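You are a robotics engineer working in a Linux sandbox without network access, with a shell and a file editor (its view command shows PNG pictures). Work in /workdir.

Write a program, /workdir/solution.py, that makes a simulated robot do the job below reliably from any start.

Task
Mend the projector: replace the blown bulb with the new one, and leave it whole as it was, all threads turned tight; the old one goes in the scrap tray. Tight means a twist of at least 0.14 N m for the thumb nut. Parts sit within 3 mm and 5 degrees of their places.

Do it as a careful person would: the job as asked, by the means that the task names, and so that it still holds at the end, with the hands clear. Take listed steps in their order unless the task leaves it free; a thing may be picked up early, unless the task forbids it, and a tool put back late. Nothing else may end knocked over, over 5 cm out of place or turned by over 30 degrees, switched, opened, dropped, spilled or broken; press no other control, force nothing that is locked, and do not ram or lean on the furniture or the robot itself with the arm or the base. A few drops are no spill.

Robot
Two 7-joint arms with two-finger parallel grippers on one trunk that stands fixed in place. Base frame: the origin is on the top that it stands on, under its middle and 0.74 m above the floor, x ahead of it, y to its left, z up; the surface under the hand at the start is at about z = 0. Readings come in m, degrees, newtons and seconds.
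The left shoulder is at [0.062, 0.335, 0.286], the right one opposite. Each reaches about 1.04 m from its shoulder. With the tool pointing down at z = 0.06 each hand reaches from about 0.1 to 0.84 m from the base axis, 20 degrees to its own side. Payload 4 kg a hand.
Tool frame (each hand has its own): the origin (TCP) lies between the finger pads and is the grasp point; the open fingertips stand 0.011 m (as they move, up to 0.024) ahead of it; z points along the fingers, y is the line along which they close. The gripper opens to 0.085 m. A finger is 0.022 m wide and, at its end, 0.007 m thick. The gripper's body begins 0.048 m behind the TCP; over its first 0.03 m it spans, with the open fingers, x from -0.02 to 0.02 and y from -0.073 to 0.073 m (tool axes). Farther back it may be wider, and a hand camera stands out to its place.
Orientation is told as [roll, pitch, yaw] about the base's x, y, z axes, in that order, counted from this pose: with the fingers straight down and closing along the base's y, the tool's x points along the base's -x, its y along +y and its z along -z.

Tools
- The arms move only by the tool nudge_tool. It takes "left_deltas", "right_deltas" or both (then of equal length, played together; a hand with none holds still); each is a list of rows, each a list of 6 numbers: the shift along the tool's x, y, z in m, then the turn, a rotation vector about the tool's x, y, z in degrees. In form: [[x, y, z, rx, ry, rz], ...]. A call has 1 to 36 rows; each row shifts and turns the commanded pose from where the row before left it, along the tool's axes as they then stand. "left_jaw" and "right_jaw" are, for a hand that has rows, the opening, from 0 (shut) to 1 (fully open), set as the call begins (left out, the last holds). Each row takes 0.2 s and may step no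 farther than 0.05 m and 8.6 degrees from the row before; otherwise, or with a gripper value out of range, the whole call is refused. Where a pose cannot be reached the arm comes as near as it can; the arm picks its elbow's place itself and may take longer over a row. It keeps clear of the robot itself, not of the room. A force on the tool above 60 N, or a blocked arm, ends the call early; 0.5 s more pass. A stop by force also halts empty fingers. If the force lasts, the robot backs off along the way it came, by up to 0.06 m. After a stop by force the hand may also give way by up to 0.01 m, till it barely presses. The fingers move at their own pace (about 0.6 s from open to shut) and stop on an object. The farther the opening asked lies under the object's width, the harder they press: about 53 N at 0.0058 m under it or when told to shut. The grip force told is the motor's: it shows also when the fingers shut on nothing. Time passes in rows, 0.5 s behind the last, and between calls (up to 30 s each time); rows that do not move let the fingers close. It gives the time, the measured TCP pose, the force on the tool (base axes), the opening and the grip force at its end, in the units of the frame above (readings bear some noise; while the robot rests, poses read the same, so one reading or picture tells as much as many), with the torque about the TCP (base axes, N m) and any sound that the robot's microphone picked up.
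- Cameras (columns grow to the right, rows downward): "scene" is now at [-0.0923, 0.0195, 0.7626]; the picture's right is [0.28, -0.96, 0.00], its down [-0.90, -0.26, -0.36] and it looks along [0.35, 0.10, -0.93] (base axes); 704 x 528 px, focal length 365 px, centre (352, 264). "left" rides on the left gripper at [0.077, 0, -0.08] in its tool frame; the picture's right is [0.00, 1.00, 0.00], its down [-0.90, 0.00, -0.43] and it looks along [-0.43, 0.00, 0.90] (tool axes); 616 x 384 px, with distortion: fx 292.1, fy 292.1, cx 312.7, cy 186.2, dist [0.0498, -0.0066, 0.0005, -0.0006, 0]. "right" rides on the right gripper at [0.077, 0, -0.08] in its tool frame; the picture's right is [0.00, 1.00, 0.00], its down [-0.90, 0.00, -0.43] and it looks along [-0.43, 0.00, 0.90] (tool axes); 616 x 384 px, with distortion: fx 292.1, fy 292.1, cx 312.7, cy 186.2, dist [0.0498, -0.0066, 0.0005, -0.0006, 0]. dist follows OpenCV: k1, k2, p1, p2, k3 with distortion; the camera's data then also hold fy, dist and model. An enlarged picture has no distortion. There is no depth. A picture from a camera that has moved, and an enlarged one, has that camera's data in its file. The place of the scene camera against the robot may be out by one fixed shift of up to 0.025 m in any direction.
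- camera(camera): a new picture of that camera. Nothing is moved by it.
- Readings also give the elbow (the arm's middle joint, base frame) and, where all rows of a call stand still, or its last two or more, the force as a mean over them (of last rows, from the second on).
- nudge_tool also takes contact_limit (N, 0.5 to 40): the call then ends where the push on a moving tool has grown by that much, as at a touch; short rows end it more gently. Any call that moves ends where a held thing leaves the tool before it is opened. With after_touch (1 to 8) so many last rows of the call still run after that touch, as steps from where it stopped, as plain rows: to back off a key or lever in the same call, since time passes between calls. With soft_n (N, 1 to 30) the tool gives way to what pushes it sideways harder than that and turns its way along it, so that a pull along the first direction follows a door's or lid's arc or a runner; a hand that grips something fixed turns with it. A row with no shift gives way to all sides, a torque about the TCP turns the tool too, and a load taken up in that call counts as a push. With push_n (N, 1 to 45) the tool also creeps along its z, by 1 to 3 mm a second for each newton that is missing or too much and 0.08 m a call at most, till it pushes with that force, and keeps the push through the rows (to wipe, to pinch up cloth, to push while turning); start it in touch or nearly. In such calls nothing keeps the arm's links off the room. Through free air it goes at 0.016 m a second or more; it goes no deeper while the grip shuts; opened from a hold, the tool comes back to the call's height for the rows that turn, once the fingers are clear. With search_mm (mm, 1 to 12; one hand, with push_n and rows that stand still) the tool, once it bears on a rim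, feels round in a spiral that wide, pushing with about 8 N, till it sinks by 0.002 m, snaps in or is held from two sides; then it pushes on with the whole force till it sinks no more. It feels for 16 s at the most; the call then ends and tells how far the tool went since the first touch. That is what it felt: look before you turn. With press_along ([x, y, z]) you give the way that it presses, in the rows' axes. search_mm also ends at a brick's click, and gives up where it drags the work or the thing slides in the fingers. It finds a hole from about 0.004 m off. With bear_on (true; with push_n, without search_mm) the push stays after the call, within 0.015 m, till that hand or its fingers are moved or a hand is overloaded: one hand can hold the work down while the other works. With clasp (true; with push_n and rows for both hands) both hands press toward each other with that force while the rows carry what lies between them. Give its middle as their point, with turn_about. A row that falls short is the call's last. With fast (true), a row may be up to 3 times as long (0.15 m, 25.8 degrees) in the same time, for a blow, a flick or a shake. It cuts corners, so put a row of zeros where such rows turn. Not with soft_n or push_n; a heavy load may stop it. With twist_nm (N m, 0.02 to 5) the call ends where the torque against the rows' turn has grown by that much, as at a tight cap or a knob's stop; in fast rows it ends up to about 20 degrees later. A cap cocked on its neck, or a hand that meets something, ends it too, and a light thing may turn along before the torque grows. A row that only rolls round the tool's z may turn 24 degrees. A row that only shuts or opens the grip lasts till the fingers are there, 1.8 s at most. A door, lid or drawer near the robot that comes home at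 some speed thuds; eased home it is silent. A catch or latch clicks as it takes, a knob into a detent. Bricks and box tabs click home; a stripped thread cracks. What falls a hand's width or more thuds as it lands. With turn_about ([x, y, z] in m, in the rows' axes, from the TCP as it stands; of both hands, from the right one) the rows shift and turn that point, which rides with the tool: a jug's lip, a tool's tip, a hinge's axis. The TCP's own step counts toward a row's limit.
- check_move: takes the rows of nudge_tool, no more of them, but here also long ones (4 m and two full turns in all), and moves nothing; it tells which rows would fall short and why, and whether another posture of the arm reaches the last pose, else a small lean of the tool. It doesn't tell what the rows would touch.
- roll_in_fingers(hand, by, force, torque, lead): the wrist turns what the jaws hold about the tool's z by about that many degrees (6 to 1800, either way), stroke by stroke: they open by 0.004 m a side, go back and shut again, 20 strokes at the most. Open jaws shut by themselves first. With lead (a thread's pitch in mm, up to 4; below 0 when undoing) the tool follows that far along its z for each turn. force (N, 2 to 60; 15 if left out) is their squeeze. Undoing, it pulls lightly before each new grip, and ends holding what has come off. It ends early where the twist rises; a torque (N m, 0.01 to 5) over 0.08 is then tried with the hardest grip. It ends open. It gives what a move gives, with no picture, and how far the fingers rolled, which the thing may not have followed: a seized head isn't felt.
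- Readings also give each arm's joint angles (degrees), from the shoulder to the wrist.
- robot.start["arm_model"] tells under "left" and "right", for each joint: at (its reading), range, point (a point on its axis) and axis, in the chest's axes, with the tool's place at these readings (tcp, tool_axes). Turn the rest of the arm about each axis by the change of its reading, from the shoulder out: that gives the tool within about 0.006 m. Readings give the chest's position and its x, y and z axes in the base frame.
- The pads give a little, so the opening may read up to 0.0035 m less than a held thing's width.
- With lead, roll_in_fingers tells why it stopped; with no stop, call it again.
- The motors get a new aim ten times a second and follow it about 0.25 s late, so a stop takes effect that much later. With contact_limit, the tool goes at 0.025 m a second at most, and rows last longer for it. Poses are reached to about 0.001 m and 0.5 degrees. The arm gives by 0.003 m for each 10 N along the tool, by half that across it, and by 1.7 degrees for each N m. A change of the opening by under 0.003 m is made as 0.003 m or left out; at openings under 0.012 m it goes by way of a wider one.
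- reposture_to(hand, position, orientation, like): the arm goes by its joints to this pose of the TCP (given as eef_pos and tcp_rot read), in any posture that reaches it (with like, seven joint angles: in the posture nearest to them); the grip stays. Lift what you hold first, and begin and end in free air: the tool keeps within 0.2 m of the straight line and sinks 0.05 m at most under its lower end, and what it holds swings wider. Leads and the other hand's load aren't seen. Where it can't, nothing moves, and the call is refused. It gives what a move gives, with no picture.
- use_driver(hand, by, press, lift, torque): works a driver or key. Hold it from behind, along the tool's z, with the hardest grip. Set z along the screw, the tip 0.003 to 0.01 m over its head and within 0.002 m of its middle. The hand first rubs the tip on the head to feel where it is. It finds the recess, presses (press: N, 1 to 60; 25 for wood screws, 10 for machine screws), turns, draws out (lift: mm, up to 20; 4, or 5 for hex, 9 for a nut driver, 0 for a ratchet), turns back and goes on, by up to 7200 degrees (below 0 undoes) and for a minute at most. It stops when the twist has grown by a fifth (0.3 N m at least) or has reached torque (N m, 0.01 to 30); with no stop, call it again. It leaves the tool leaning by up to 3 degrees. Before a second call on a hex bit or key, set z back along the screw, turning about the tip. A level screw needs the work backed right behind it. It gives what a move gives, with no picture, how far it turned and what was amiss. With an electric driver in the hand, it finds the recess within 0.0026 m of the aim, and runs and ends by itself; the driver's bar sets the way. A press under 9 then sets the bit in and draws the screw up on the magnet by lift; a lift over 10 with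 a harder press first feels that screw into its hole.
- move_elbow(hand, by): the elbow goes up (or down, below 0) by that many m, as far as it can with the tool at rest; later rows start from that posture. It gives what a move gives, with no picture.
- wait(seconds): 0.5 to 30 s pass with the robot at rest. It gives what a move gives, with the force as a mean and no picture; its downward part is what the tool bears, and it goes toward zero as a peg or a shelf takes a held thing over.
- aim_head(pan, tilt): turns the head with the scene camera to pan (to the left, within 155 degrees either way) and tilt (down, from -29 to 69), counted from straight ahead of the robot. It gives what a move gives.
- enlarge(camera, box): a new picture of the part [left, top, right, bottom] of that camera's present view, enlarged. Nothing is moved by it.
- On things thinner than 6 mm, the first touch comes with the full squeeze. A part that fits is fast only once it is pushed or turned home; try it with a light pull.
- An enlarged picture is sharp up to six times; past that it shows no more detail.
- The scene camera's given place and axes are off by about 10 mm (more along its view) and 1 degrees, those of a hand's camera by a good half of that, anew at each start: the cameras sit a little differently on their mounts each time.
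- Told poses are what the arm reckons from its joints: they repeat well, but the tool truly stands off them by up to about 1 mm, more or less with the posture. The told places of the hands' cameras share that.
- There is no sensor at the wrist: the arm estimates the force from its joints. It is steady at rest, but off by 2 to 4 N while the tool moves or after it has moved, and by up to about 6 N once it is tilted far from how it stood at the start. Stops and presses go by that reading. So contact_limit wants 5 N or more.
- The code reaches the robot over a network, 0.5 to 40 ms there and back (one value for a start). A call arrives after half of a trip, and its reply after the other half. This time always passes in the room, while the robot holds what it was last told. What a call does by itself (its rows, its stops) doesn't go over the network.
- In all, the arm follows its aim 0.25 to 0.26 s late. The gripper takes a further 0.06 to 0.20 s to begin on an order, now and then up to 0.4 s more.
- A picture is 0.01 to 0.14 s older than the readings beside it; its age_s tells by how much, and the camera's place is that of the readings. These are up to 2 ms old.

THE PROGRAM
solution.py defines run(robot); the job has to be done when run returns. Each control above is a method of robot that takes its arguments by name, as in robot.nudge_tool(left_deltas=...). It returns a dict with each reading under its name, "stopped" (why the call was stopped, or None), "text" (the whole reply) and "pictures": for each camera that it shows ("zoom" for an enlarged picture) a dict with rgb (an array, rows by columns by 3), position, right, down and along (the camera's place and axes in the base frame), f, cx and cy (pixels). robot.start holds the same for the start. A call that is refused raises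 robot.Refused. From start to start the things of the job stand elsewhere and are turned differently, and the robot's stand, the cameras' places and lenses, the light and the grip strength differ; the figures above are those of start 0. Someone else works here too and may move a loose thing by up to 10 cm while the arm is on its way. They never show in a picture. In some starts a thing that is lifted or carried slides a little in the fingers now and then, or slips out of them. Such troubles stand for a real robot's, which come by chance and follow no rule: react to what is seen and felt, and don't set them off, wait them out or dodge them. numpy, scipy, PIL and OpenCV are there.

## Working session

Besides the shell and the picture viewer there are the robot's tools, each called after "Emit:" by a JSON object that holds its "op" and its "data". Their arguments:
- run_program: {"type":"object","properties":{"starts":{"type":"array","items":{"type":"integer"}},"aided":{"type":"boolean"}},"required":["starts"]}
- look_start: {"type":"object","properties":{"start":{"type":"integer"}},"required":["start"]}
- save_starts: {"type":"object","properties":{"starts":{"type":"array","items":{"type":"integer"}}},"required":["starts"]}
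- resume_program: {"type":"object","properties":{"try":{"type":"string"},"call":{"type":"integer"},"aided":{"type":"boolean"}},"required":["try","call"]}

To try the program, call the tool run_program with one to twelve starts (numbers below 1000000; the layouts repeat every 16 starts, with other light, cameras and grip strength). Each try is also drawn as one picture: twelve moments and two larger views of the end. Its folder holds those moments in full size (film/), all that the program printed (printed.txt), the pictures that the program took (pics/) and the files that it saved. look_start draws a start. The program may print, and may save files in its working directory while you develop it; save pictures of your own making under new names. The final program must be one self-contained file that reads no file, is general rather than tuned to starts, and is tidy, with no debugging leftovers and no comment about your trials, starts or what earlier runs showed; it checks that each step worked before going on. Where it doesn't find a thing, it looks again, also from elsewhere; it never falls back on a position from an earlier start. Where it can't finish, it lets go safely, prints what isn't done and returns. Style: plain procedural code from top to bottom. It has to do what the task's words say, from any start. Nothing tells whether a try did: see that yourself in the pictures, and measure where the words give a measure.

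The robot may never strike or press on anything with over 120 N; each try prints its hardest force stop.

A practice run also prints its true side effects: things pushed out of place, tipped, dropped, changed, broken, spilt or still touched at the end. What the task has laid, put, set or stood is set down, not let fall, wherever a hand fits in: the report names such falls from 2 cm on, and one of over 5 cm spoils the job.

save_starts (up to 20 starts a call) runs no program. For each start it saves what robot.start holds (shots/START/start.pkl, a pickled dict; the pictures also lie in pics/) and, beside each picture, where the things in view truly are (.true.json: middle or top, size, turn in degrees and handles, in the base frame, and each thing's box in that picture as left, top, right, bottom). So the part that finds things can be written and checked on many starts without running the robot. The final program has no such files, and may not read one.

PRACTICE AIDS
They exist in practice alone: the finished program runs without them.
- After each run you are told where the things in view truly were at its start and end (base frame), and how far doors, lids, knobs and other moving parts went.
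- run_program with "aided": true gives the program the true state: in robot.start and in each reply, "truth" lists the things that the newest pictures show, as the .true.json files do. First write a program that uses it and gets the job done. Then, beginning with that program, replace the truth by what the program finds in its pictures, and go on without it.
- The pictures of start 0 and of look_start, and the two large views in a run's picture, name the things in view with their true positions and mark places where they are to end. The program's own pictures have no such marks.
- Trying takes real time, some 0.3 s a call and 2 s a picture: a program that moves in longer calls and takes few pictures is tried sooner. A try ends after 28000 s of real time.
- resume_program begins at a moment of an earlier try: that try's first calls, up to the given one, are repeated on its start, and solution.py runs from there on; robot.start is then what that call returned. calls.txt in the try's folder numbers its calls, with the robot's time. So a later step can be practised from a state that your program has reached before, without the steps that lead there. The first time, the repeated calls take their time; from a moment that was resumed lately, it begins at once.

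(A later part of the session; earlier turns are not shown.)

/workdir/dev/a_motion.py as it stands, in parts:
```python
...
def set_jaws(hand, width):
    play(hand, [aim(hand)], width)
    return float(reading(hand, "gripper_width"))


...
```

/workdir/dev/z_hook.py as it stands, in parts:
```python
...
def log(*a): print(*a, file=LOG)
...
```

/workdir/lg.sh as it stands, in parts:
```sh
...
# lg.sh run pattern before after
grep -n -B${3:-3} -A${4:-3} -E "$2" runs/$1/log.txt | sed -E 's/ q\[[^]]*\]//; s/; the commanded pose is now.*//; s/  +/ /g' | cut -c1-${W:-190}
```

Emit:
{"op": "run_program", "data": {"starts": [136,137,138,139,140,141,142,143,144,145,146,147]}}

```text
start 136: the program ran to its end; ended at 2666 s after 1222 calls; force stops 0; side effects: none; picture: runs/027_start136/film.png
truly, at the start (base frame, m): lamp hood middle [0.2, 0.185, 0.113], turned 90.0 degrees; new bulb middle [0.319, 0.08, 0.013], turned -147.0 degrees; thumb nut middle [0.22, 0.14, 0.155], turned 90.0 degrees; thumb nut middle [0.18, 0.23, 0.155], turned 90.0 degrees; proj scrap top [0.23, -0.156, 0.004], turned 116.0 degrees; slide projector middle [0.2, 0.136, 0.08], turned 90.0 degrees; scrap tray middle [0.23, -0.156, 0.014], turned 116.0 degrees
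truly, at the end (base frame, m): lamp hood middle [0.199, 0.185, 0.113], turned 91.0 degrees; new bulb middle [0.198, 0.194, 0.108], turned 49.0 degrees; thumb nut middle [0.219, 0.141, 0.155], turned 60.0 degrees; thumb nut middle [0.178, 0.231, 0.155], turned -158.0 degrees; blown bulb middle [0.239, -0.141, 0.016], turned -49.0 degrees; proj scrap top [0.23, -0.156, 0.004], turned 116.0 degrees
Trouble: the fingers closed to 0.0 mm on the rear nut
Trouble: the rear nut doesn't come off
Trouble: the rear nut didn't run down its thread
The projector is mended.

start 137: the program ran to its end; ended at 1354 s after 618 calls; force stops 0; side effects: none; picture: runs/027_start137/film.png
truly, at the start (base frame, m): lamp hood middle [0.2, 0.185, 0.113], turned 90.0 degrees; new bulb middle [0.29, 0.315, 0.013], turned -13.0 degrees; thumb nut middle [0.22, 0.14, 0.155], turned 90.0 degrees; thumb nut middle [0.18, 0.23, 0.155], turned 90.0 degrees; proj scrap top [0.272, -0.173, 0.004], turned 87.0 degrees; slide projector middle [0.2, 0.136, 0.08], turned 90.0 degrees; scrap tray middle [0.272, -0.173, 0.014], turned 87.0 degrees; bulb holder middle [0.21, 0.395, 0.009], turned 90.0 degrees
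truly, at the end (base frame, m): lamp hood middle [0.2, 0.185, 0.113], turned 90.0 degrees; new bulb middle [0.2, 0.193, 0.108], turned 101.0 degrees; thumb nut middle [0.22, 0.14, 0.155], turned -7.0 degrees; thumb nut middle [0.18, 0.23, 0.155], turned 100.0 degrees; blown bulb middle [0.284, -0.165, 0.017], turned 130.0 degrees; proj scrap top [0.272, -0.173, 0.004], turned 87.0 degrees
Trouble: the new bulb isn't where it was
The projector is mended.

start 138: the program ran to its end; ended at 1280 s after 560 calls; force stops 0; side effects: none; picture: runs/027_start138/film.png
truly, at the start (base frame, m): lamp hood middle [0.2, 0.135, 0.113], turned 90.0 degrees; new bulb middle [0.071, 0.206, 0.013], turned -44.0 degrees; thumb nut middle [0.22, 0.09, 0.155], turned 90.0 degrees; thumb nut middle [0.18, 0.18, 0.155], turned 90.0 degrees; proj scrap top [0.125, -0.179, 0.004], turned 117.0 degrees; slide projector middle [0.2, 0.086, 0.08], turned 90.0 degrees; bulb holder middle [0.21, 0.345, 0.009], turned 90.0 degrees
truly, at the end (base frame, m): lamp hood middle [0.201, 0.134, 0.113], turned 90.0 degrees; new bulb middle [0.2, 0.143, 0.108], turned -63.0 degrees; thumb nut middle [0.22, 0.09, 0.155], turned 51.0 degrees; thumb nut middle [0.18, 0.18, 0.155], turned 12.0 degrees; blown bulb middle [0.134, -0.177, 0.017], turned 110.0 degrees; proj scrap top [0.125, -0.179, 0.004], turned 117.0 degrees
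The projector is mended.

start 139: the program ran to its end; ended at 1358 s after 612 calls; force stops 0; side effects: none; picture: runs/027_start139/film.png
truly, at the start (base frame, m): lamp hood middle [0.15, 0.135, 0.113], turned 90.0 degrees; new bulb middle [0.019, 0.174, 0.013], turned 103.0 degrees; thumb nut middle [0.17, 0.09, 0.155], turned 90.0 degrees; thumb nut middle [0.13, 0.18, 0.155], turned 90.0 degrees; proj scrap top [0.085, -0.185, 0.004], turned 96.0 degrees; slide projector middle [0.15, 0.086, 0.08], turned 90.0 degrees; bulb holder middle [0.16, 0.345, 0.009], turned 90.0 degrees
truly, at the end (base frame, m): lamp hood middle [0.15, 0.136, 0.113], turned 90.0 degrees; new bulb middle [0.15, 0.143, 0.108], turned 32.0 degrees; thumb nut middle [0.17, 0.09, 0.155], turned -127.0 degrees; thumb nut middle [0.13, 0.18, 0.155], turned 26.0 degrees; blown bulb middle [0.094, -0.18, 0.017], turned -70.0 degrees; proj scrap top [0.085, -0.185, 0.004], turned 96.0 degrees
The projector is mended.

start 140: the program ran to its end; ended at 1571 s after 639 calls; force stops 0; side effects: none; picture: runs/027_start140/film.png
truly, at the start (base frame, m): lamp hood middle [0.15, -0.035, 0.113], turned -90.0 degrees; new bulb middle [0.126, -0.183, 0.013], turned 13.0 degrees; thumb nut middle [0.13, 0.01, 0.155], turned -90.0 degrees; thumb nut middle [0.17, -0.08, 0.155], turned -90.0 degrees; proj scrap top [0.202, 0.254, 0.004], turned -93.0 degrees; leaflet middle [0.47, 0.09, 0.133], turned -86.0 degrees; bulb holder middle [0.14, -0.245, 0.009], turned -90.0 degrees
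truly, at the end (base frame, m): lamp hood middle [0.15, -0.036, 0.113], turned -90.0 degrees; new bulb middle [0.15, -0.043, 0.108], turned 101.0 degrees; thumb nut middle [0.13, 0.01, 0.155], turned -46.0 degrees; thumb nut middle [0.17, -0.08, 0.155], turned 142.0 degrees; blown bulb middle [0.21, 0.241, 0.017], turned 29.0 degrees; proj scrap top [0.202, 0.254, 0.004], turned -93.0 degrees
The projector is mended.

start 141: the program ran to its end; ended at 1228 s after 573 calls; force stops 0; side effects: none; picture: runs/027_start141/film.png
truly, at the start (base frame, m): lamp hood middle [0.2, 0.185, 0.113], turned 90.0 degrees; new bulb middle [0.295, 0.493, 0.013], turned -49.0 degrees; thumb nut middle [0.22, 0.14, 0.155], turned 90.0 degrees; thumb nut middle [0.18, 0.23, 0.155], turned 90.0 degrees; proj scrap top [0.198, -0.143, 0.004], turned 103.0 degrees; slide projector middle [0.2, 0.136, 0.08], turned 90.0 degrees; bulb holder middle [0.21, 0.395, 0.009], turned 90.0 degrees; scrap tray middle [0.198, -0.143, 0.014], turned 103.0 degrees
truly, at the end (base frame, m): lamp hood middle [0.2, 0.185, 0.113], turned 90.0 degrees; new bulb middle [0.2, 0.193, 0.108], turned 25.0 degrees; thumb nut middle [0.22, 0.14, 0.155], turned -178.0 degrees; thumb nut middle [0.18, 0.23, 0.155], turned 87.0 degrees; blown bulb middle [0.204, -0.137, 0.017], turned -48.0 degrees; proj scrap top [0.198, -0.143, 0.004], turned 103.0 degrees
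The projector is mended.

start 142: the program ran to its end; ended at 1252 s after 582 calls; force stops 0; side effects: none; picture: runs/027_start142/film.png
truly, at the start (base frame, m): lamp hood middle [0.15, 0.135, 0.113], turned 90.0 degrees; new bulb middle [0.286, 0.324, 0.013], turned -83.0 degrees; thumb nut middle [0.17, 0.09, 0.155], turned 90.0 degrees; thumb nut middle [0.13, 0.18, 0.155], turned 90.0 degrees; proj scrap top [0.228, -0.203, 0.004], turned 64.0 degrees; slide projector middle [0.15, 0.086, 0.08], turned 90.0 degrees
truly, at the end (base frame, m): lamp hood middle [0.15, 0.135, 0.113], turned 90.0 degrees; new bulb middle [0.15, 0.143, 0.108], turned -132.0 degrees; thumb nut middle [0.17, 0.09, 0.155], turned -169.0 degrees; thumb nut middle [0.13, 0.18, 0.155], turned 12.0 degrees; blown bulb middle [0.234, -0.188, 0.017], turned -30.0 degrees; proj scrap top [0.228, -0.203, 0.004], turned 64.0 degrees
The projector is mended.

start 143: the program ran to its end; ended at 1617 s after 702 calls; force stops 0; side effects: none; picture: runs/027_start143/film.png
truly, at the start (base frame, m): lamp hood middle [0.15, -0.035, 0.113], turned -90.0 degrees; new bulb middle [0.224, -0.21, 0.013], turned 5.0 degrees; thumb nut middle [0.13, 0.01, 0.155], turned -90.0 degrees; thumb nut middle [0.17, -0.08, 0.155], turned -90.0 degrees; proj scrap top [0.26, 0.287, 0.004], turned -101.0 degrees; leaflet middle [0.47, -0.071, 0.133], turned -110.0 degrees; slide projector middle [0.15, 0.014, 0.08], turned -90.0 degrees
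truly, at the end (base frame, m): lamp hood middle [0.15, -0.034, 0.113], turned -90.0 degrees; thumb nut middle [0.13, 0.01, 0.155], turned -133.0 degrees; thumb nut middle [0.17, -0.08, 0.155], turned -34.0 degrees; blown bulb middle [0.262, 0.279, 0.017], turned -169.0 degrees; proj scrap top [0.258, 0.286, 0.004], turned -100.0 degrees
Trouble: the left hand stopped: stopped (left hand): the held thing left the tool; the commanded pose is now the measured one
The projector is mended.

start 144: the program ran to its end; ended at 1410 s after 589 calls; force stops 0; side effects: none; picture: runs/027_start144/film.png
truly, at the start (base frame, m): lamp hood middle [0.15, -0.035, 0.113], turned -90.0 degrees; new bulb middle [0.045, -0.24, 0.013], turned 155.0 degrees; thumb nut middle [0.13, 0.01, 0.155], turned -90.0 degrees; thumb nut middle [0.17, -0.08, 0.155], turned -90.0 degrees; proj scrap top [0.249, 0.281, 0.004], turned -81.0 degrees; leaflet middle [0.405, -0.067, 0.133], turned -97.0 degrees; slide projector middle [0.15, 0.014, 0.08], turned -90.0 degrees
truly, at the end (base frame, m): lamp hood middle [0.15, -0.035, 0.113], turned -90.0 degrees; new bulb middle [0.15, -0.043, 0.108], turned 101.0 degrees; thumb nut middle [0.13, 0.01, 0.155], turned 81.0 degrees; thumb nut middle [0.17, -0.08, 0.155], turned -69.0 degrees; blown bulb middle [0.235, 0.264, 0.017], turned 131.0 degrees; proj scrap top [0.249, 0.281, 0.004], turned -81.0 degrees
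The projector is mended.

start 145: the program ran to its end; ended at 1454 s after 635 calls; force stops 0; side effects: none; picture: runs/027_start145/film.png
truly, at the start (base frame, m): lamp hood middle [0.15, 0.135, 0.113], turned 90.0 degrees; new bulb middle [0.283, 0.121, 0.013], turned -54.0 degrees; thumb nut middle [0.17, 0.09, 0.155], turned 90.0 degrees; thumb nut middle [0.13, 0.18, 0.155], turned 90.0 degrees; proj scrap top [0.161, -0.178, 0.004], turned 95.0 degrees; slide projector middle [0.15, 0.086, 0.08], turned 90.0 degrees; scrap tray middle [0.161, -0.178, 0.014], turned 95.0 degrees
truly, at the end (base frame, m): lamp hood middle [0.15, 0.135, 0.113], turned 91.0 degrees; new bulb middle [0.15, 0.143, 0.108], turned 138.0 degrees; thumb nut middle [0.17, 0.09, 0.155], turned -83.0 degrees; thumb nut middle [0.13, 0.18, 0.155], turned 13.0 degrees; blown bulb middle [0.167, -0.174, 0.017], turned 112.0 degrees; proj scrap top [0.161, -0.178, 0.004], turned 95.0 degrees
Trouble: the left hand stopped: stopped in row 14 (left hand): the held thing left the tool; the commanded pose is now the measured one
The projector is mended.

start 146: the program ran to its end; ended at 1663 s after 771 calls; force stops 0; side effects: none; picture: runs/027_start146/film.png
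truly, at the start (base frame, m): lamp hood middle [0.15, 0.135, 0.113], turned 90.0 degrees; new bulb middle [0.3, 0.177, 0.013], turned 114.0 degrees; thumb nut middle [0.17, 0.09, 0.155], turned 90.0 degrees; thumb nut middle [0.13, 0.18, 0.155], turned 90.0 degrees; proj scrap top [0.064, -0.166, 0.004], turned 99.0 degrees; slide projector middle [0.15, 0.086, 0.08], turned 90.0 degrees
truly, at the end (base frame, m): lamp hood middle [0.151, 0.134, 0.113], turned 90.0 degrees; thumb nut middle [0.17, 0.09, 0.155], turned 13.0 degrees; thumb nut middle [0.13, 0.18, 0.155], turned 18.0 degrees; blown bulb middle [0.08, -0.167, 0.017], turned 91.0 degrees; proj scrap top [0.064, -0.166, 0.004], turned 99.0 degrees
Trouble: the right hand stopped: stopped (right hand): the held thing left the tool; the commanded pose is now the measured one
Trouble: the right hand stopped: stopped (right hand): the held thing left the tool; the commanded pose is now the measured one
The projector is mended.

start 147: the program ran to its end; ended at 1566 s after 641 calls; force stops 0; side effects: none; picture: runs/027_start147/film.png
truly, at the start (base frame, m): lamp hood middle [0.15, -0.035, 0.113], turned -90.0 degrees; new bulb middle [0.234, -0.215, 0.013], turned -104.0 degrees; thumb nut middle [0.13, 0.01, 0.155], turned -90.0 degrees; thumb nut middle [0.17, -0.08, 0.155], turned -90.0 degrees; proj scrap top [0.276, 0.303, 0.004], turned -79.0 degrees; leaflet middle [0.431, -0.133, 0.133], turned -103.0 degrees; slide projector middle [0.15, 0.014, 0.08], turned -90.0 degrees; scrap tray middle [0.276, 0.303, 0.014], turned -79.0 degrees
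truly, at the end (base frame, m): lamp hood middle [0.149, -0.034, 0.113], turned -90.0 degrees; new bulb middle [0.15, -0.043, 0.108], turned 56.0 degrees; thumb nut middle [0.13, 0.01, 0.155], turned -92.0 degrees; thumb nut middle [0.17, -0.08, 0.155], turned -122.0 degrees; blown bulb middle [0.28, 0.283, 0.016], turned 173.0 degrees; proj scrap top [0.276, 0.303, 0.004], turned -79.0 degrees
The projector is mended.
```

```bash
cd /workdir && grep -n "TROUBLE\|=== STEP screw\|LOWER.*nut" runs/027_start136/log.txt | cut -c1-120; n=$(grep -n "closed to 0.0" runs/027_start136/log.txt | head -1 | cut -d: -f1); sed -n "$((n-3)),$((n+130))p" runs/027_start136/log.txt | grep -v "travel\|pic \|wind_back" | sed -E 's/ q\[[^]]*\]//; s/; the commanded pose is now.*//; s/  +/ /g; s/screw_on>//' | cut -c1-210 | head -62
```

```text
185:      LOWER front nut -0.8
267:      LOWER rear nut 0.2
419:=== STEP screw_on front nut
450:      LOWER front nut 5.1
454:      LOWER front nut -0.0
552:=== STEP screw_on rear nut
580:!!! TROUBLE the fingers closed to 0.0 mm on the rear nut
634:      LOWER rear nut -0.1
924:!!! TROUBLE the rear nut doesn't come off
1164:      LOWER rear nut -1.0
1169:!!! TROUBLE the rear nut didn't run down its thread
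1202:      LOWER rear nut -0.5
1039.1 put_on>pick_up>grasp>give_up_grip>recover r [359.0, 129.7, 25.6] [-0.1, 0.0, 165.0] F[-3, 0, 3] M-0.14 w0.0 g30 
1040.0 put_on>pick_up>grasp>give_up_grip>recover>set_jaws r [359.0, 129.7, 25.6] [-0.1, 0.0, 165.0] F[-3, 0, 2] M-0.15 w12.9 g0 
1045.3 put_on>pick_up>grasp>give_up_grip>recover r [358.9, 129.8, 146.0] [-0.1, 0.0, 165.0] F[-2, 1, -1] M-0.02 w12.9 g0 
!!! TROUBLE the fingers closed to 0.0 mm on the rear nut
1046.9 recover r [358.9, 129.8, 146.0] [-0.1, 0.0, 165.0] F[-2, 1, -1] M-0.02 w12.9 g0 
1047.6 recover r [358.9, 129.8, 146.0] [-0.1, 0.0, 165.0] F[-2, 1, -1] M-0.02 w12.9 g0 
 seek rear nut right [0.306 0.134 0.008]
 projector fit [-0.1 0.1 0. ] like 0.87
 CAL right 4 [-0.22 -5.01 -1.69 0.02 -0.11 0.26] [0.1998 0.1849] -90.21
 sight rear nut moved [1.5 0.2 0. 0. 0. 0. ] like 0.88
1103.8 put_on>pick_up>reach>true_up r [309.5, 134.1, 86.3] [0.0, 0.0, -164.8] F[-1, 1, 1] M-0.05 w34.5 g0 
1106.8 put_on>pick_up>reach>feel_down r [310.1, 134.0, 25.9] [0.0, -0.1, -164.8] F[-1, 0, 1] M-0.01 w34.5 g0 
1107.7 put_on>pick_up>grasp>set_jaws r [310.1, 134.0, 26.2] [0.0, -0.1, -164.8] F[-2, 0, 1] M-0.02 w21.9 g38 
1110.6 put_on>pick_up>lift r [310.2, 133.8, 86.7] [0.0, 0.0, -164.8] F[-2, -1, 0] M-0.22 w21.9 g37 
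1119.0 put_on>lower>feel_down r [179.9, 229.7, 194.5] [0.0, 0.0, -165.0] F[0, 0, 1] M-0.01 w21.9 g38 
1121.8 put_on>lower>feel_down r [180.1, 230.0, 180.1] [-0.1, 0.0, -165.0] F[-1, 1, 1] M0.06 w21.6 g38 STOP stopped in row 11 (right hand): the force on the tool changed by as much as was asked; the commanded po
 LOWER rear nut -0.1
1122.7 put_on>let_go>set_jaws r [180.0, 229.9, 180.0] [0.0, 0.0, -165.0] F[-1, 0, 0] M0.06 w34.8 g0 
1124.0 put_on>let_go r [180.1, 230.1, 240.4] [0.0, 0.0, -165.0] F[-2, -1, -1] M-0.26 w34.5 g0 
 ARC ('right', np.float64(-72.08155909373329), np.float64(87.91844090626671))
 projector fit [-0.2 0.3 0.2] like 0.86
 sight rear nut moved [ 0. -0. 0. 0. 0. -0.] like 0.62
1129.0 tighten>reach_nut>reach>feel_down r [179.2, 229.8, 179.9] [0.0, -0.1, -172.0] F[-2, 1, 1] M-0.10 w34.5 g0 
1131.3 tighten>reach_nut>spin r [179.6, 230.3, 180.0] [-0.2, 0.0, -91.9] F[0, 0, 0] M-0.05 w30.3 g0 
1132.4 tighten>grasp>set_jaws r [179.6, 230.1, 180.1] [-0.2, 0.0, -91.9] F[0, 0, 0] M-0.07 w21.6 g21 
1133.2 tighten r [179.6, 230.1, 180.1] [-0.2, 0.0, -91.9] F[0, 0, 2] M-0.08 w21.6 g21 
1136.5 tighten>spin r [179.6, 229.7, 179.6] [-0.1, -0.2, 107.8] F[-2, 1, 3] M-0.14 w21.6 g21 
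1142.0 tighten>grasp>set_jaws r [179.5, 230.4, 179.5] [0.1, -0.1, -92.1] F[-2, 0, 0] M-0.07 w21.9 g21 
1142.7 tighten r [179.5, 230.4, 179.5] [0.1, -0.1, -92.1] F[-2, -1, 2] M-0.08 w21.9 g20 
1146.0 tighten>spin r [179.6, 230.1, 179.0] [0.1, -0.2, 107.8] F[-2, 0, 4] M0.04 w21.9 g22 
1151.6 tighten>grasp>set_jaws r [179.8, 230.4, 179.2] [0.0, -0.1, -92.1] F[-3, 0, 0] M-0.10 w21.6 g22 
1152.3 tighten r [179.8, 230.3, 179.2] [0.0, -0.1, -92.1] F[-3, 0, 3] M-0.09 w21.6 g21 
1155.7 tighten>spin r [179.8, 229.7, 178.8] [0.1, -0.2, 107.8] F[-2, -1, 4] M-0.15 w21.6 g21 
1161.5 tighten>grasp>set_jaws r [179.5, 230.3, 178.2] [0.2, 0.0, -92.2] F[-2, 0, 2] M0.06 w21.6 g20 
1162.2 tighten r [179.5, 230.3, 178.2] [0.2, 0.0, -92.2] F[-2, 0, 4] M0.09 w21.6 g21 
1165.5 tighten>spin r [179.6, 229.6, 177.9] [0.1, -0.1, 107.7] F[-1, 1, 3] M-0.14 w21.6 g21 
1170.9 tighten>grasp>set_jaws r [179.8, 230.3, 178.3] [0.1, -0.1, -92.1] F[0, 1, 0] M-0.07 w21.9 g22 
1171.6 tighten r [179.8, 230.3, 178.2] [0.1, -0.1, -92.1] F[0, 0, 2] M-0.06 w21.9 g22 
1175.0 tighten>spin r [179.9, 229.9, 177.9] [0.0, -0.1, 107.6] F[-3, -1, 4] M-0.04 w21.9 g22 
1180.5 tighten>grasp>set_jaws r [179.7, 230.2, 177.4] [0.2, -0.1, -92.1] F[-1, 0, 0] M-0.11 w21.6 g20 
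1181.3 tighten r [179.7, 230.2, 177.4] [0.2, 0.0, -92.1] F[-1, -1, 2] M-0.10 w21.6 g20 
1184.6 tighten>spin r [179.8, 229.7, 177.0] [0.1, 0.0, 107.8] F[-2, 0, 3] M-0.07 w21.6 g19 
1190.0 tighten>grasp>set_jaws r [179.7, 229.8, 177.0] [0.0, 0.0, -92.2] F[-2, -2, 0] M0.05 w21.6 g21 
1190.7 tighten r [179.8, 229.8, 177.0] [-0.1, -0.1, -92.2] F[-2, -2, 2] M0.03 w21.6 g22 
1194.0 tighten>spin r [179.7, 230.4, 176.7] [0.0, -0.2, 108.0] F[-2, 0, 4] M0.02 w21.6 g21 
1199.6 tighten>grasp>set_jaws r [179.4, 230.4, 177.3] [0.1, 0.1, -92.2] F[-2, 0, -1] M0.16 w21.9 g21 
1200.3 tighten r [179.4, 230.4, 177.3] [0.1, 0.1, -92.2] F[-2, 0, 1] M0.14 w21.9 g22 
1203.6 tighten>spin r [179.5, 230.0, 176.9] [0.0, -0.2, 107.8] F[-2, 0, 4] M-0.15 w21.9 g21 
1209.2 tighten>grasp>set_jaws r [179.7, 230.5, 176.3] [0.0, -0.1, -92.0] F[-1, 0, 0] M-0.11 w21.6 g18 
1209.9 tighten r [179.7, 230.5, 176.3] [0.0, -0.1, -92.0] F[-1, 0, 2] M-0.10 w21.6 g18 
1213.2 tighten>spin r [179.8, 229.6, 175.7] [0.3, 0.0, 107.9] F[-1, 0, 4] M0.02 w21.6 g18 
1219.0 tighten>grasp>set_jaws r [179.7, 230.3, 176.1] [0.0, -0.1, -92.1] F[-2, 0, 0] M-0.09 w21.6 g22 
1219.8 tighten r [179.7, 230.3, 176.1] [0.0, -0.1, -92.1] F[-2, -1, 2] M-0.09 w21.6 g21 
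1223.1 tighten>spin r [179.8, 229.8, 175.5] [0.1, -0.1, 107.8] F[-1, 0, 4] M-0.11 w21.6 g22 
1228.9 tighten>grasp>set_jaws r [179.8, 230.7, 175.6] [0.0, 0.0, -92.0] F[-1, 0, 0] M-0.05 w21.9 g20 
1229.6 tighten r [179.8, 230.7, 175.6] [0.0, 0.0, -92.0] F[-1, 0, 2] M-0.07 w21.9 g21 
1232.9 tighten>spin r [179.9, 229.5, 175.3] [0.3, 0.1, 107.7] F[-2, -2, 3] M-0.10 w21.9 g20 
1238.5 tighten>grasp>set_jaws r [179.4, 230.3, 175.3] [0.1, 0.0, -91.9] F[-2, 2, 1] M-0.11 w21.6 g18 
1239.2 tighten r [179.4, 230.3, 175.3] [0.1, 0.0, -91.9] F[-2, 1, 3] M-0.10 w21.6 g18 
1242.6 tighten>spin r [179.5, 230.0, 174.9] [0.0, -0.1, 107.6] F[-1, -1, 4] M-0.04 w21.3 g18 
1248.0 tighten>grasp>set_jaws r [179.7, 230.5, 175.3] [0.1, 0.0, -92.2] F[-2, 1, 1] M-0.27 w21.6 g22 
1248.7 tighten r [179.7, 230.5, 175.3] [0.1, 0.0, -92.2] F[-2, 1, 2] M-0.26 w21.6 g21 
```

```bash
cd /workdir && F=runs/027_start136/log.txt; f(){ sed -n "$1" $F | grep -v "pic " | sed -E 's/ q\[[^]]*\]//; s/; the commanded pose is now.*//; s/  +/ /g; s/screw_on>//' | cut -c1-${2:-200}; }; echo A; f 695,775p 260 | grep "pull_tight r\|seated\|ARC\|sight" | head -24; echo B; f 775,930p | grep "seated\|comes_off\|ARC\|sight\|TROUBLE" | head -24
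```

```text
A
1293.4 tighten>pull_tight r [179.3, 229.2, 174.4] [-0.1, -0.1, -132.2] F[-2, 1, 1] M-0.12 w32.7 g0 fingers rolled: 40.0 ; strokes: 1
1317.3 tighten>pull_tight r [179.8, 229.3, 172.9] [0.0, -0.1, -94.0] F[-2, 0, 1] M-0.07 w32.4 g0 STOP the twist at the wrist rose to the torque asked for fingers rolled: 0.0 ; strokes: 2
1332.8 tighten>pull_tight r [179.6, 229.7, 174.1] [-0.1, -0.3, -130.9] F[-2, 1, -2] M-0.05 w32.7 g0 fingers rolled: 40.0 ; strokes: 2
1360.8 tighten>pull_tight r [179.7, 230.2, 174.3] [0.2, 0.2, -131.2] F[-2, 2, 1] M-0.18 w32.7 g0 fingers rolled: 40.0 ; strokes: 2
1387.0 tighten>pull_tight r [179.2, 229.4, 174.0] [-0.2, 0.3, -132.2] F[-2, 0, 0] M0.05 w32.7 g0 fingers rolled: 40.0 ; strokes: 2
1413.4 tighten>pull_tight r [180.1, 230.3, 174.5] [0.0, -0.3, -142.8] F[-3, 1, 0] M-0.04 w32.4 g0 fingers rolled: 40.0 ; strokes: 2
1432.1 tighten>pull_tight r [179.4, 230.2, 174.0] [0.2, -0.1, -132.0] F[-2, 0, 0] M-0.01 w32.7 g0 fingers rolled: 40.0 ; strokes: 1
B
 ARC ('right', np.float64(-72.08155909373329), np.float64(87.91844090626671))
 sight rear nut moved [ 0. -0. 0. 0. 0. -0.] like 0.74
1701.5 take_nut_off>comes_off r [179.1, 230.3, 179.6] [0.1, -0.1, -92.0] F[-3, 3, -5] M-0.18 w21.9 g38 
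1702.2 take_nut_off>comes_off r [179.1, 230.3, 179.6] [0.0, -0.1, -91.9] F[-3, 1, 0] M-0.18 w21.9 g38 
1712.0 take_nut_off>comes_off r [179.2, 230.1, 180.0] [-0.1, -0.1, -92.1] F[-3, 4, -5] M-0.24 w21.6 g38 
1712.8 take_nut_off>comes_off r [179.2, 230.1, 180.0] [-0.2, -0.1, -92.0] F[-4, 1, 1] M0.02 w21.6 g38 
1721.5 take_nut_off>comes_off r [179.1, 230.6, 180.3] [0.1, 0.1, -92.2] F[-4, 4, -4] M-0.08 w21.6 g38 
1722.2 take_nut_off>comes_off r [179.1, 230.7, 180.3] [0.0, 0.1, -92.0] F[-4, 3, 0] M0.02 w21.6 g38 
1731.2 take_nut_off>comes_off r [179.0, 230.6, 180.0] [0.0, 0.0, -91.9] F[-3, 4, -5] M-0.25 w21.6 g38 
1731.9 take_nut_off>comes_off r [179.0, 230.5, 180.0] [0.0, 0.0, -91.8] F[-3, 3, 1] M-0.11 w21.6 g38 
1740.7 take_nut_off>comes_off r [179.0, 230.5, 180.0] [0.1, -0.1, -92.0] F[-3, 5, -5] M-0.28 w21.6 g38 
1741.5 take_nut_off>comes_off r [179.0, 230.5, 180.0] [0.1, -0.1, -91.9] F[-3, 3, 0] M-0.31 w21.6 g38 
1750.2 take_nut_off>comes_off r [179.0, 230.5, 179.9] [0.1, -0.2, -91.8] F[-4, 4, -6] M-0.27 w21.3 g37 
1750.9 take_nut_off>comes_off r [179.0, 230.5, 179.9] [0.1, -0.2, -91.7] F[-5, 1, 0] M0.02 w21.3 g38 
1759.6 take_nut_off>comes_off r [179.0, 230.1, 180.2] [0.0, 0.1, -91.9] F[-4, 1, -4] M-0.24 w21.3 g38 
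1760.3 take_nut_off>comes_off r [179.0, 230.1, 180.2] [0.0, 0.1, -91.8] F[-4, 0, 1] M-0.22 w21.3 g38 
1769.3 take_nut_off>comes_off r [178.9, 230.3, 180.0] [-0.1, 0.0, -91.9] F[-3, 3, -5] M-0.11 w21.3 g37 
1770.0 take_nut_off>comes_off r [178.9, 230.3, 180.0] [-0.1, 0.1, -91.9] F[-4, 1, 0] M0.03 w21.3 g38 
1778.9 take_nut_off>comes_off r [179.0, 231.1, 179.9] [-0.1, 0.3, -91.7] F[-3, 5, -4] M-0.08 w21.6 g38 
1779.6 take_nut_off>comes_off r [179.1, 231.0, 179.9] [-0.2, 0.4, -91.7] F[-3, 4, 1] M-0.08 w21.6 g38 
1788.5 take_nut_off>comes_off r [178.9, 230.3, 180.8] [-0.1, 0.0, -91.9] F[-5, 0, -4] M-0.02 w21.6 g38 
1789.3 take_nut_off>comes_off r [178.9, 230.3, 180.8] [0.0, 0.0, -91.9] F[-6, -1, 0] M-0.03 w21.6 g38 
1798.2 take_nut_off>comes_off r [178.8, 230.6, 180.7] [0.2, 0.0, -91.9] F[-3, 1, -5] M-0.14 w21.9 g38 
1798.9 take_nut_off>comes_off r [178.8, 230.6, 180.7] [0.2, 0.0, -91.9] F[-4, -1, 0] M-0.15 w21.9 g38 
```

```bash
cd /workdir && cat > dev/t57.py <<'EOF'
import glob,re,sys
rows=[]
for f in sorted(x for p in sys.argv[1:] for x in glob.glob('/workdir/runs/%s_*/log.txt'%p)):
    L=open(f).read().split('\n'); run=f.split('/')[-2].replace('start',''); seq=[]; g=[]
    for l in L:
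        m=re.search(r'take_nut_off>grasp>set_jaws.* g(\d+)',l)
        if m: g.append(int(m.group(1)))
        if l.startswith('=== STEP screw_on') or 'tighten>reach_nut>spin' in l and seq and seq[-1]!='|': seq.append('|')
        m=re.search(r'pull_tight [lr] .*fingers rolled: (-?[\d.]+) ; strokes: (\d+)',l)
        if m: seq.append(('T' if 'torque asked' in l else 'S' if 'STOP' in l else '')+'%.0f/%s'%(float(m.group(1)),m.group(2)))
        m=re.search(r'PROBE nut turned further by (\S+)',l)
        if m: seq.append('P'+m.group(1)[:5])
    if g: rows.append((sorted(g)[len(g)//2],run,' '.join(seq)))
for r in sorted(rows): print(*r)
EOF
python dev/t57.py 022 025 027 | cut -c1-200
```

```text
38 022_100 | T2/2 40/1 T1/2 T1/2 | T7/2 T1/2
38 027_136 | T2/2 40/1 T2/2 T1/2 | 40/1 T0/2 40/2 40/2 40/2 40/2 40/1 T2/2 40/2 T2/2 40/1 T1/2 40/2 40/2 | T12/2 40/1 40/1 40/1 40/2 40/2 40/1 T1/2 40/1 40/1 40/2 40/2 | T8/2 T11/2
39 025_119 | T2/2 T2/2 | T11/2 T7/2
39 025_123 | 40/1 T27/2 T1/2 | 40/1 T2/2 40/2 T1/2 T1/2
40 022_101 | T14/2 T22/2 | T22/2 T0/2
40 025_116 | T2/2 40/1 T1/2 40/2 T2/2 T1/2 | T17/2 T21/2
40 025_118 | T1/2 40/2 T1/2 T2/2 | 40/1 T2/2 T1/2
40 027_145 | T2/2 40/2 T2/2 T2/2 | T14/2 T22/2
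41 022_110 | T17/2 T21/2 | T1/2 T2/2
41 027_140 | T11/2 40/1 T1/2 40/2 40/2 40/1 T0/2 40/1 40/1 T0/2 T21/2 | T7/2 T11/2
42 025_112 | T2/2 T2/2 | T2/2 T21/2
42 025_113 | T1/2 T1/2 | T21/2 T1/2
43 025_120 | T17/2 T21/2 | T11/2 40/2 T17/2 40/1 T14/2 T15/2
43 027_147 | T11/2 T1/2 | 40/2 T27/2 40/2 40/1 40/2 40/2 40/2 40/2 T2/2 T27/2
44 025_115 | T11/2 T21/2 | 40/1 T2/2 T1/2
45 022_102 | T2/2 T1/2 | T2/2 T2/2
45 022_107 | T1/2 T2/2 | 40/2 T1/2 T1/2
45 027_141 | T17/2 T21/2 | T1/2 T11/2
45 027_142 | T1/2 T17/2 | T21/2 T0/2
46 022_104 | T27/2 T2/2 | T11/2 T12/2
46 025_121 | T2/2 T1/2 |
46 025_122 | 40/1 T1/2 T1/2 | T11/2 40/2 40/1 T21/2 40/1 40/1 T1/2 T21/2
46 027_137 | 40/2 T2/2 T1/2 | T21/2 T2/2
46 027_146 | T2/2 T11/2 | T8/2 T11/2
47 027_144 | T22/2 T1/2 | T11/2 40/1 T1/2 T21/2
48 022_109 | T1/2 T2/2 | T1/2 T2/2
49 022_108 | T27/2 T1/2 | T1/2 T1/2
49 022_111 | 40/1 T7/2 40/2 T2/2 T2/2 | T2/2 T2/2
49 027_143 | T1/2 T17/2 | T2/2 T2/2
50 022_106 | T1/2 T2/2 |
50 027_138 | T1/2 T1/2 | T10/2 T11/2
50 027_139 | T1/2 T2/2 | T7/2 T11/2
51 022_105 
52 025_117 | T17/2 T22/2 | T17/2 T21/2
53 025_114 | T2/2 T1/2 | T21/2 T0/2
54 022_103 | T17/2 40/2 T1/2 T1/2 | T21/2 T2/2
```

```bash
cd /workdir && grep -h "PROBE" runs/*/log.txt | awk '{printf "%s ", $6}' | cut -c1-600; echo; python dev/t57.py 016 017 018 019 020 | cut -c1-130 | head -14; cat dev/x_nut.py dev/z_resume.py dev/z_push.py; grep -n "roll_in" runs/027_start136/calls.txt | head -8; ls runs
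```

```text
5.0 1.0 0.0 8.0 1.0 3.0 13.0 1.0 4.0 0.0 0.0 1.0 11.0 2.0 4.0 1.0 2.0 0.0 4.0 

40 018_60 
40 018_62 
40 019_74 | T2/2 T2/2 P2.0 | T17/2 T20/2 P4.0
40 020_87 
40 020_88 
40 020_90 
41 019_67 | T2/2 T11/2 P1.0 | 40/1 40/1 40/1 40/1 40/1 40/1 40/1 40/1
42 018_63 
42 019_71 | 40/1 T2/2 T2/2 P0.0 | 40/2 T1/2 T2/2 P0.0
42 019_73 |
42 019_76 | 40/2 T1/2 T1/2 P1.0 | T2/2 T21/2 P2.0
43 016_3 
43 018_48 
44 016_5 

def Y(tag, hand):
    r = rig['robot'].camera(camera=hand); TRUTH['now'] = r.get('truth') or []
    t = true_of('front nut', home('front nut')[:3, 3])
    n = rig['now']
    log('NUT %-10s hand %.1f nut %s z %s M %s F %s g%.0f w%.1f | %s %s' % (tag, bearing(measured(hand)[:3, 0]), t and t.get('yaw'), t and t['centre'][2], reading(hand, 'moment').tolist(), reading(hand, 'wrist_force').round().tolist(), reading(hand, 'grasp_force'), 1e3 * reading(hand, 'gripper_width'), n['stopped'], [l for l in n['text'].split('\n') if 'heard' in l or 'roll' in l or 'twist' in l or 'strok' in l]))
def experiment():
    name = 'front nut'; W = NUT['width']
    hand, low, high = turning_room(name)
    reach(name, lambda: (hand, W, nut_grip(name, (low + high) / 2)))
    mid = aim(hand)
    def back():
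        set_jaws(hand, W + 0.009); rig['aim'][hand] = measured(hand); move(hand, mid)
    Y('start', hand)
    for i in range(6): spin(hand, 5); Y('open+', hand)
    back(); set_jaws(hand, 0); Y('grip', hand)
    for i in range(10): spin(hand, -3); Y('undo', hand)
    for i in range(16): spin(hand, 3); Y('tighten', hand)
    command('wait', seconds=2); Y('waited', hand)
    def loosen():
        back(); Y('opened', hand); set_jaws(hand, 0); spin(hand, -70); Y('loosened', hand); back()
    loosen(); spin(hand, -60); set_jaws(hand, W - 0.004); spin(hand, 160); Y('soft', hand)
    for tw, per in ((0.15, 4), (0.25, 4), (0.25, 12), (0.35, 4)):
        loosen(); spin(hand, -60); set_jaws(hand, 0); Y('grip', hand); spin(hand, 95, per_row=per, twist_nm=tw); Y('tw%.2f/%d' % (tw, per), hand)
    loosen()
    command('roll_in_fingers', hand=hand, by=150, force=15, torque=0.2, lead=1); Y('roll', hand)
    rig['aim'][hand] = measured(hand)
    back(); spin(hand, -60); set_jaws(hand, 0); spin(hand, 120); Y('hardslip', hand); back(); Y('end', hand)
    move(hand, raised(aim(hand), 0.06))
def cal1(): calibrate(turning_room('front nut')[0])
STEPS[:] = [('a', survey), ('b', cal1), ('c', experiment)]
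def attempt(action, *a):
    try: action(*a); return True
    except Exception: log(traceback.format_exc()); print(traceback.format_exc()[-250:]); raise SystemExit(0)


def resume(robot, path, n):
    rm = None
    with open(path, 'rb') as f:
        while 1:
            s = pickle.load(f); rm = s['room'] or rm
            if s['n'] == n: break
    rig.update(s['rig']); rig['robot'] = robot; where.update(s['where']); mounted.update(s['mounted']); room.update(rm)
    command('wait', seconds=0.5)
def run(robot):
    resume(robot, '/workdir/runs/022_start104/snaps.pkl', NUMBER)
    for name in ('hood', 'front nut', 'new bulb', 'hood', 'rear nut', 'new bulb', 'front nut'):
        def push():
            find(name); before = where[name]; push_clear(name); want = rig['last seen'][name]; find(name)
            print(name, before[:3, 3].round(3), 'meant', want[:2, 3].round(3), 'now', where[name][:3, 3].round(3), 'up %.2f' % where[name][2, 2])
        attempt(push)
    for _, action, *arguments in STEPS[8:11]:
        attempt(action, *arguments)
449:449 951.4 s roll_in_fingers
452:452 959.2 s roll_in_fingers
460:460 986.3 s roll_in_fingers
463:463 999.2 s roll_in_fingers
631:631 1293.4 s roll_in_fingers
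639:639 1317.3 s roll_in_fingers
642:642 1332.8 s roll_in_fingers
650:650 1360.8 s roll_in_fingers
002_start0
003_start0
004_start0
005_start0
006_start0
007_start0
008_start0
009_start0
010_start0
011_start0
012_start1
012_start12
012_start3
012_start8
013_start16
013_start18
013_start20
013_start21
013_start22
013_start23
013_start25
013_start26
013_start27
013_start29
013_start30
013_start31
014_start0
014_start33
014_start34
014_start35
014_start36
014_start37
014_start38
014_start39
014_start41
014_start42
014_start44
014_start45
015_start2
015_start3
015_start5
015_start6
016_start2
016_start3
016_start5
016_start6
017_start0
017_start5
017_start7
017_start9
018_start48
018_start49
018_start52
018_start55
018_start56
018_start57
018_start58
018_start59
018_start60
018_start61
018_start62
018_start63
019_start64
019_start65
019_start66
019_start67
019_start68
019_start70
019_start71
019_start72
019_start73
019_start74
019_start76
019_start78
020_start75
020_start77
020_start80
020_start81
020_start83
020_start87
020_start88
020_start90
021_start80
021_start81
021_start83
021_start85
021_start86
021_start87
021_start88
021_start90
022_start100
022_start101
022_start102
022_start103
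022_start104
022_start105
022_start106
022_start107
022_start108
022_start109
022_start110
022_start111
023_start106
024_start104
025_start112
025_start113
025_start114
025_start115
025_start116
025_start117
025_start118
025_start119
025_start120
025_start121
025_start122
025_start123
026_start124
026_start125
026_start126
026_start127
026_start128
026_start129
026_start130
026_start131
026_start132
026_start133
026_start134
026_start135
027_start136
027_start137
027_start138
027_start139
027_start140
027_start141
027_start142
027_start143
027_start144
027_start145
027_start146
027_start147
```

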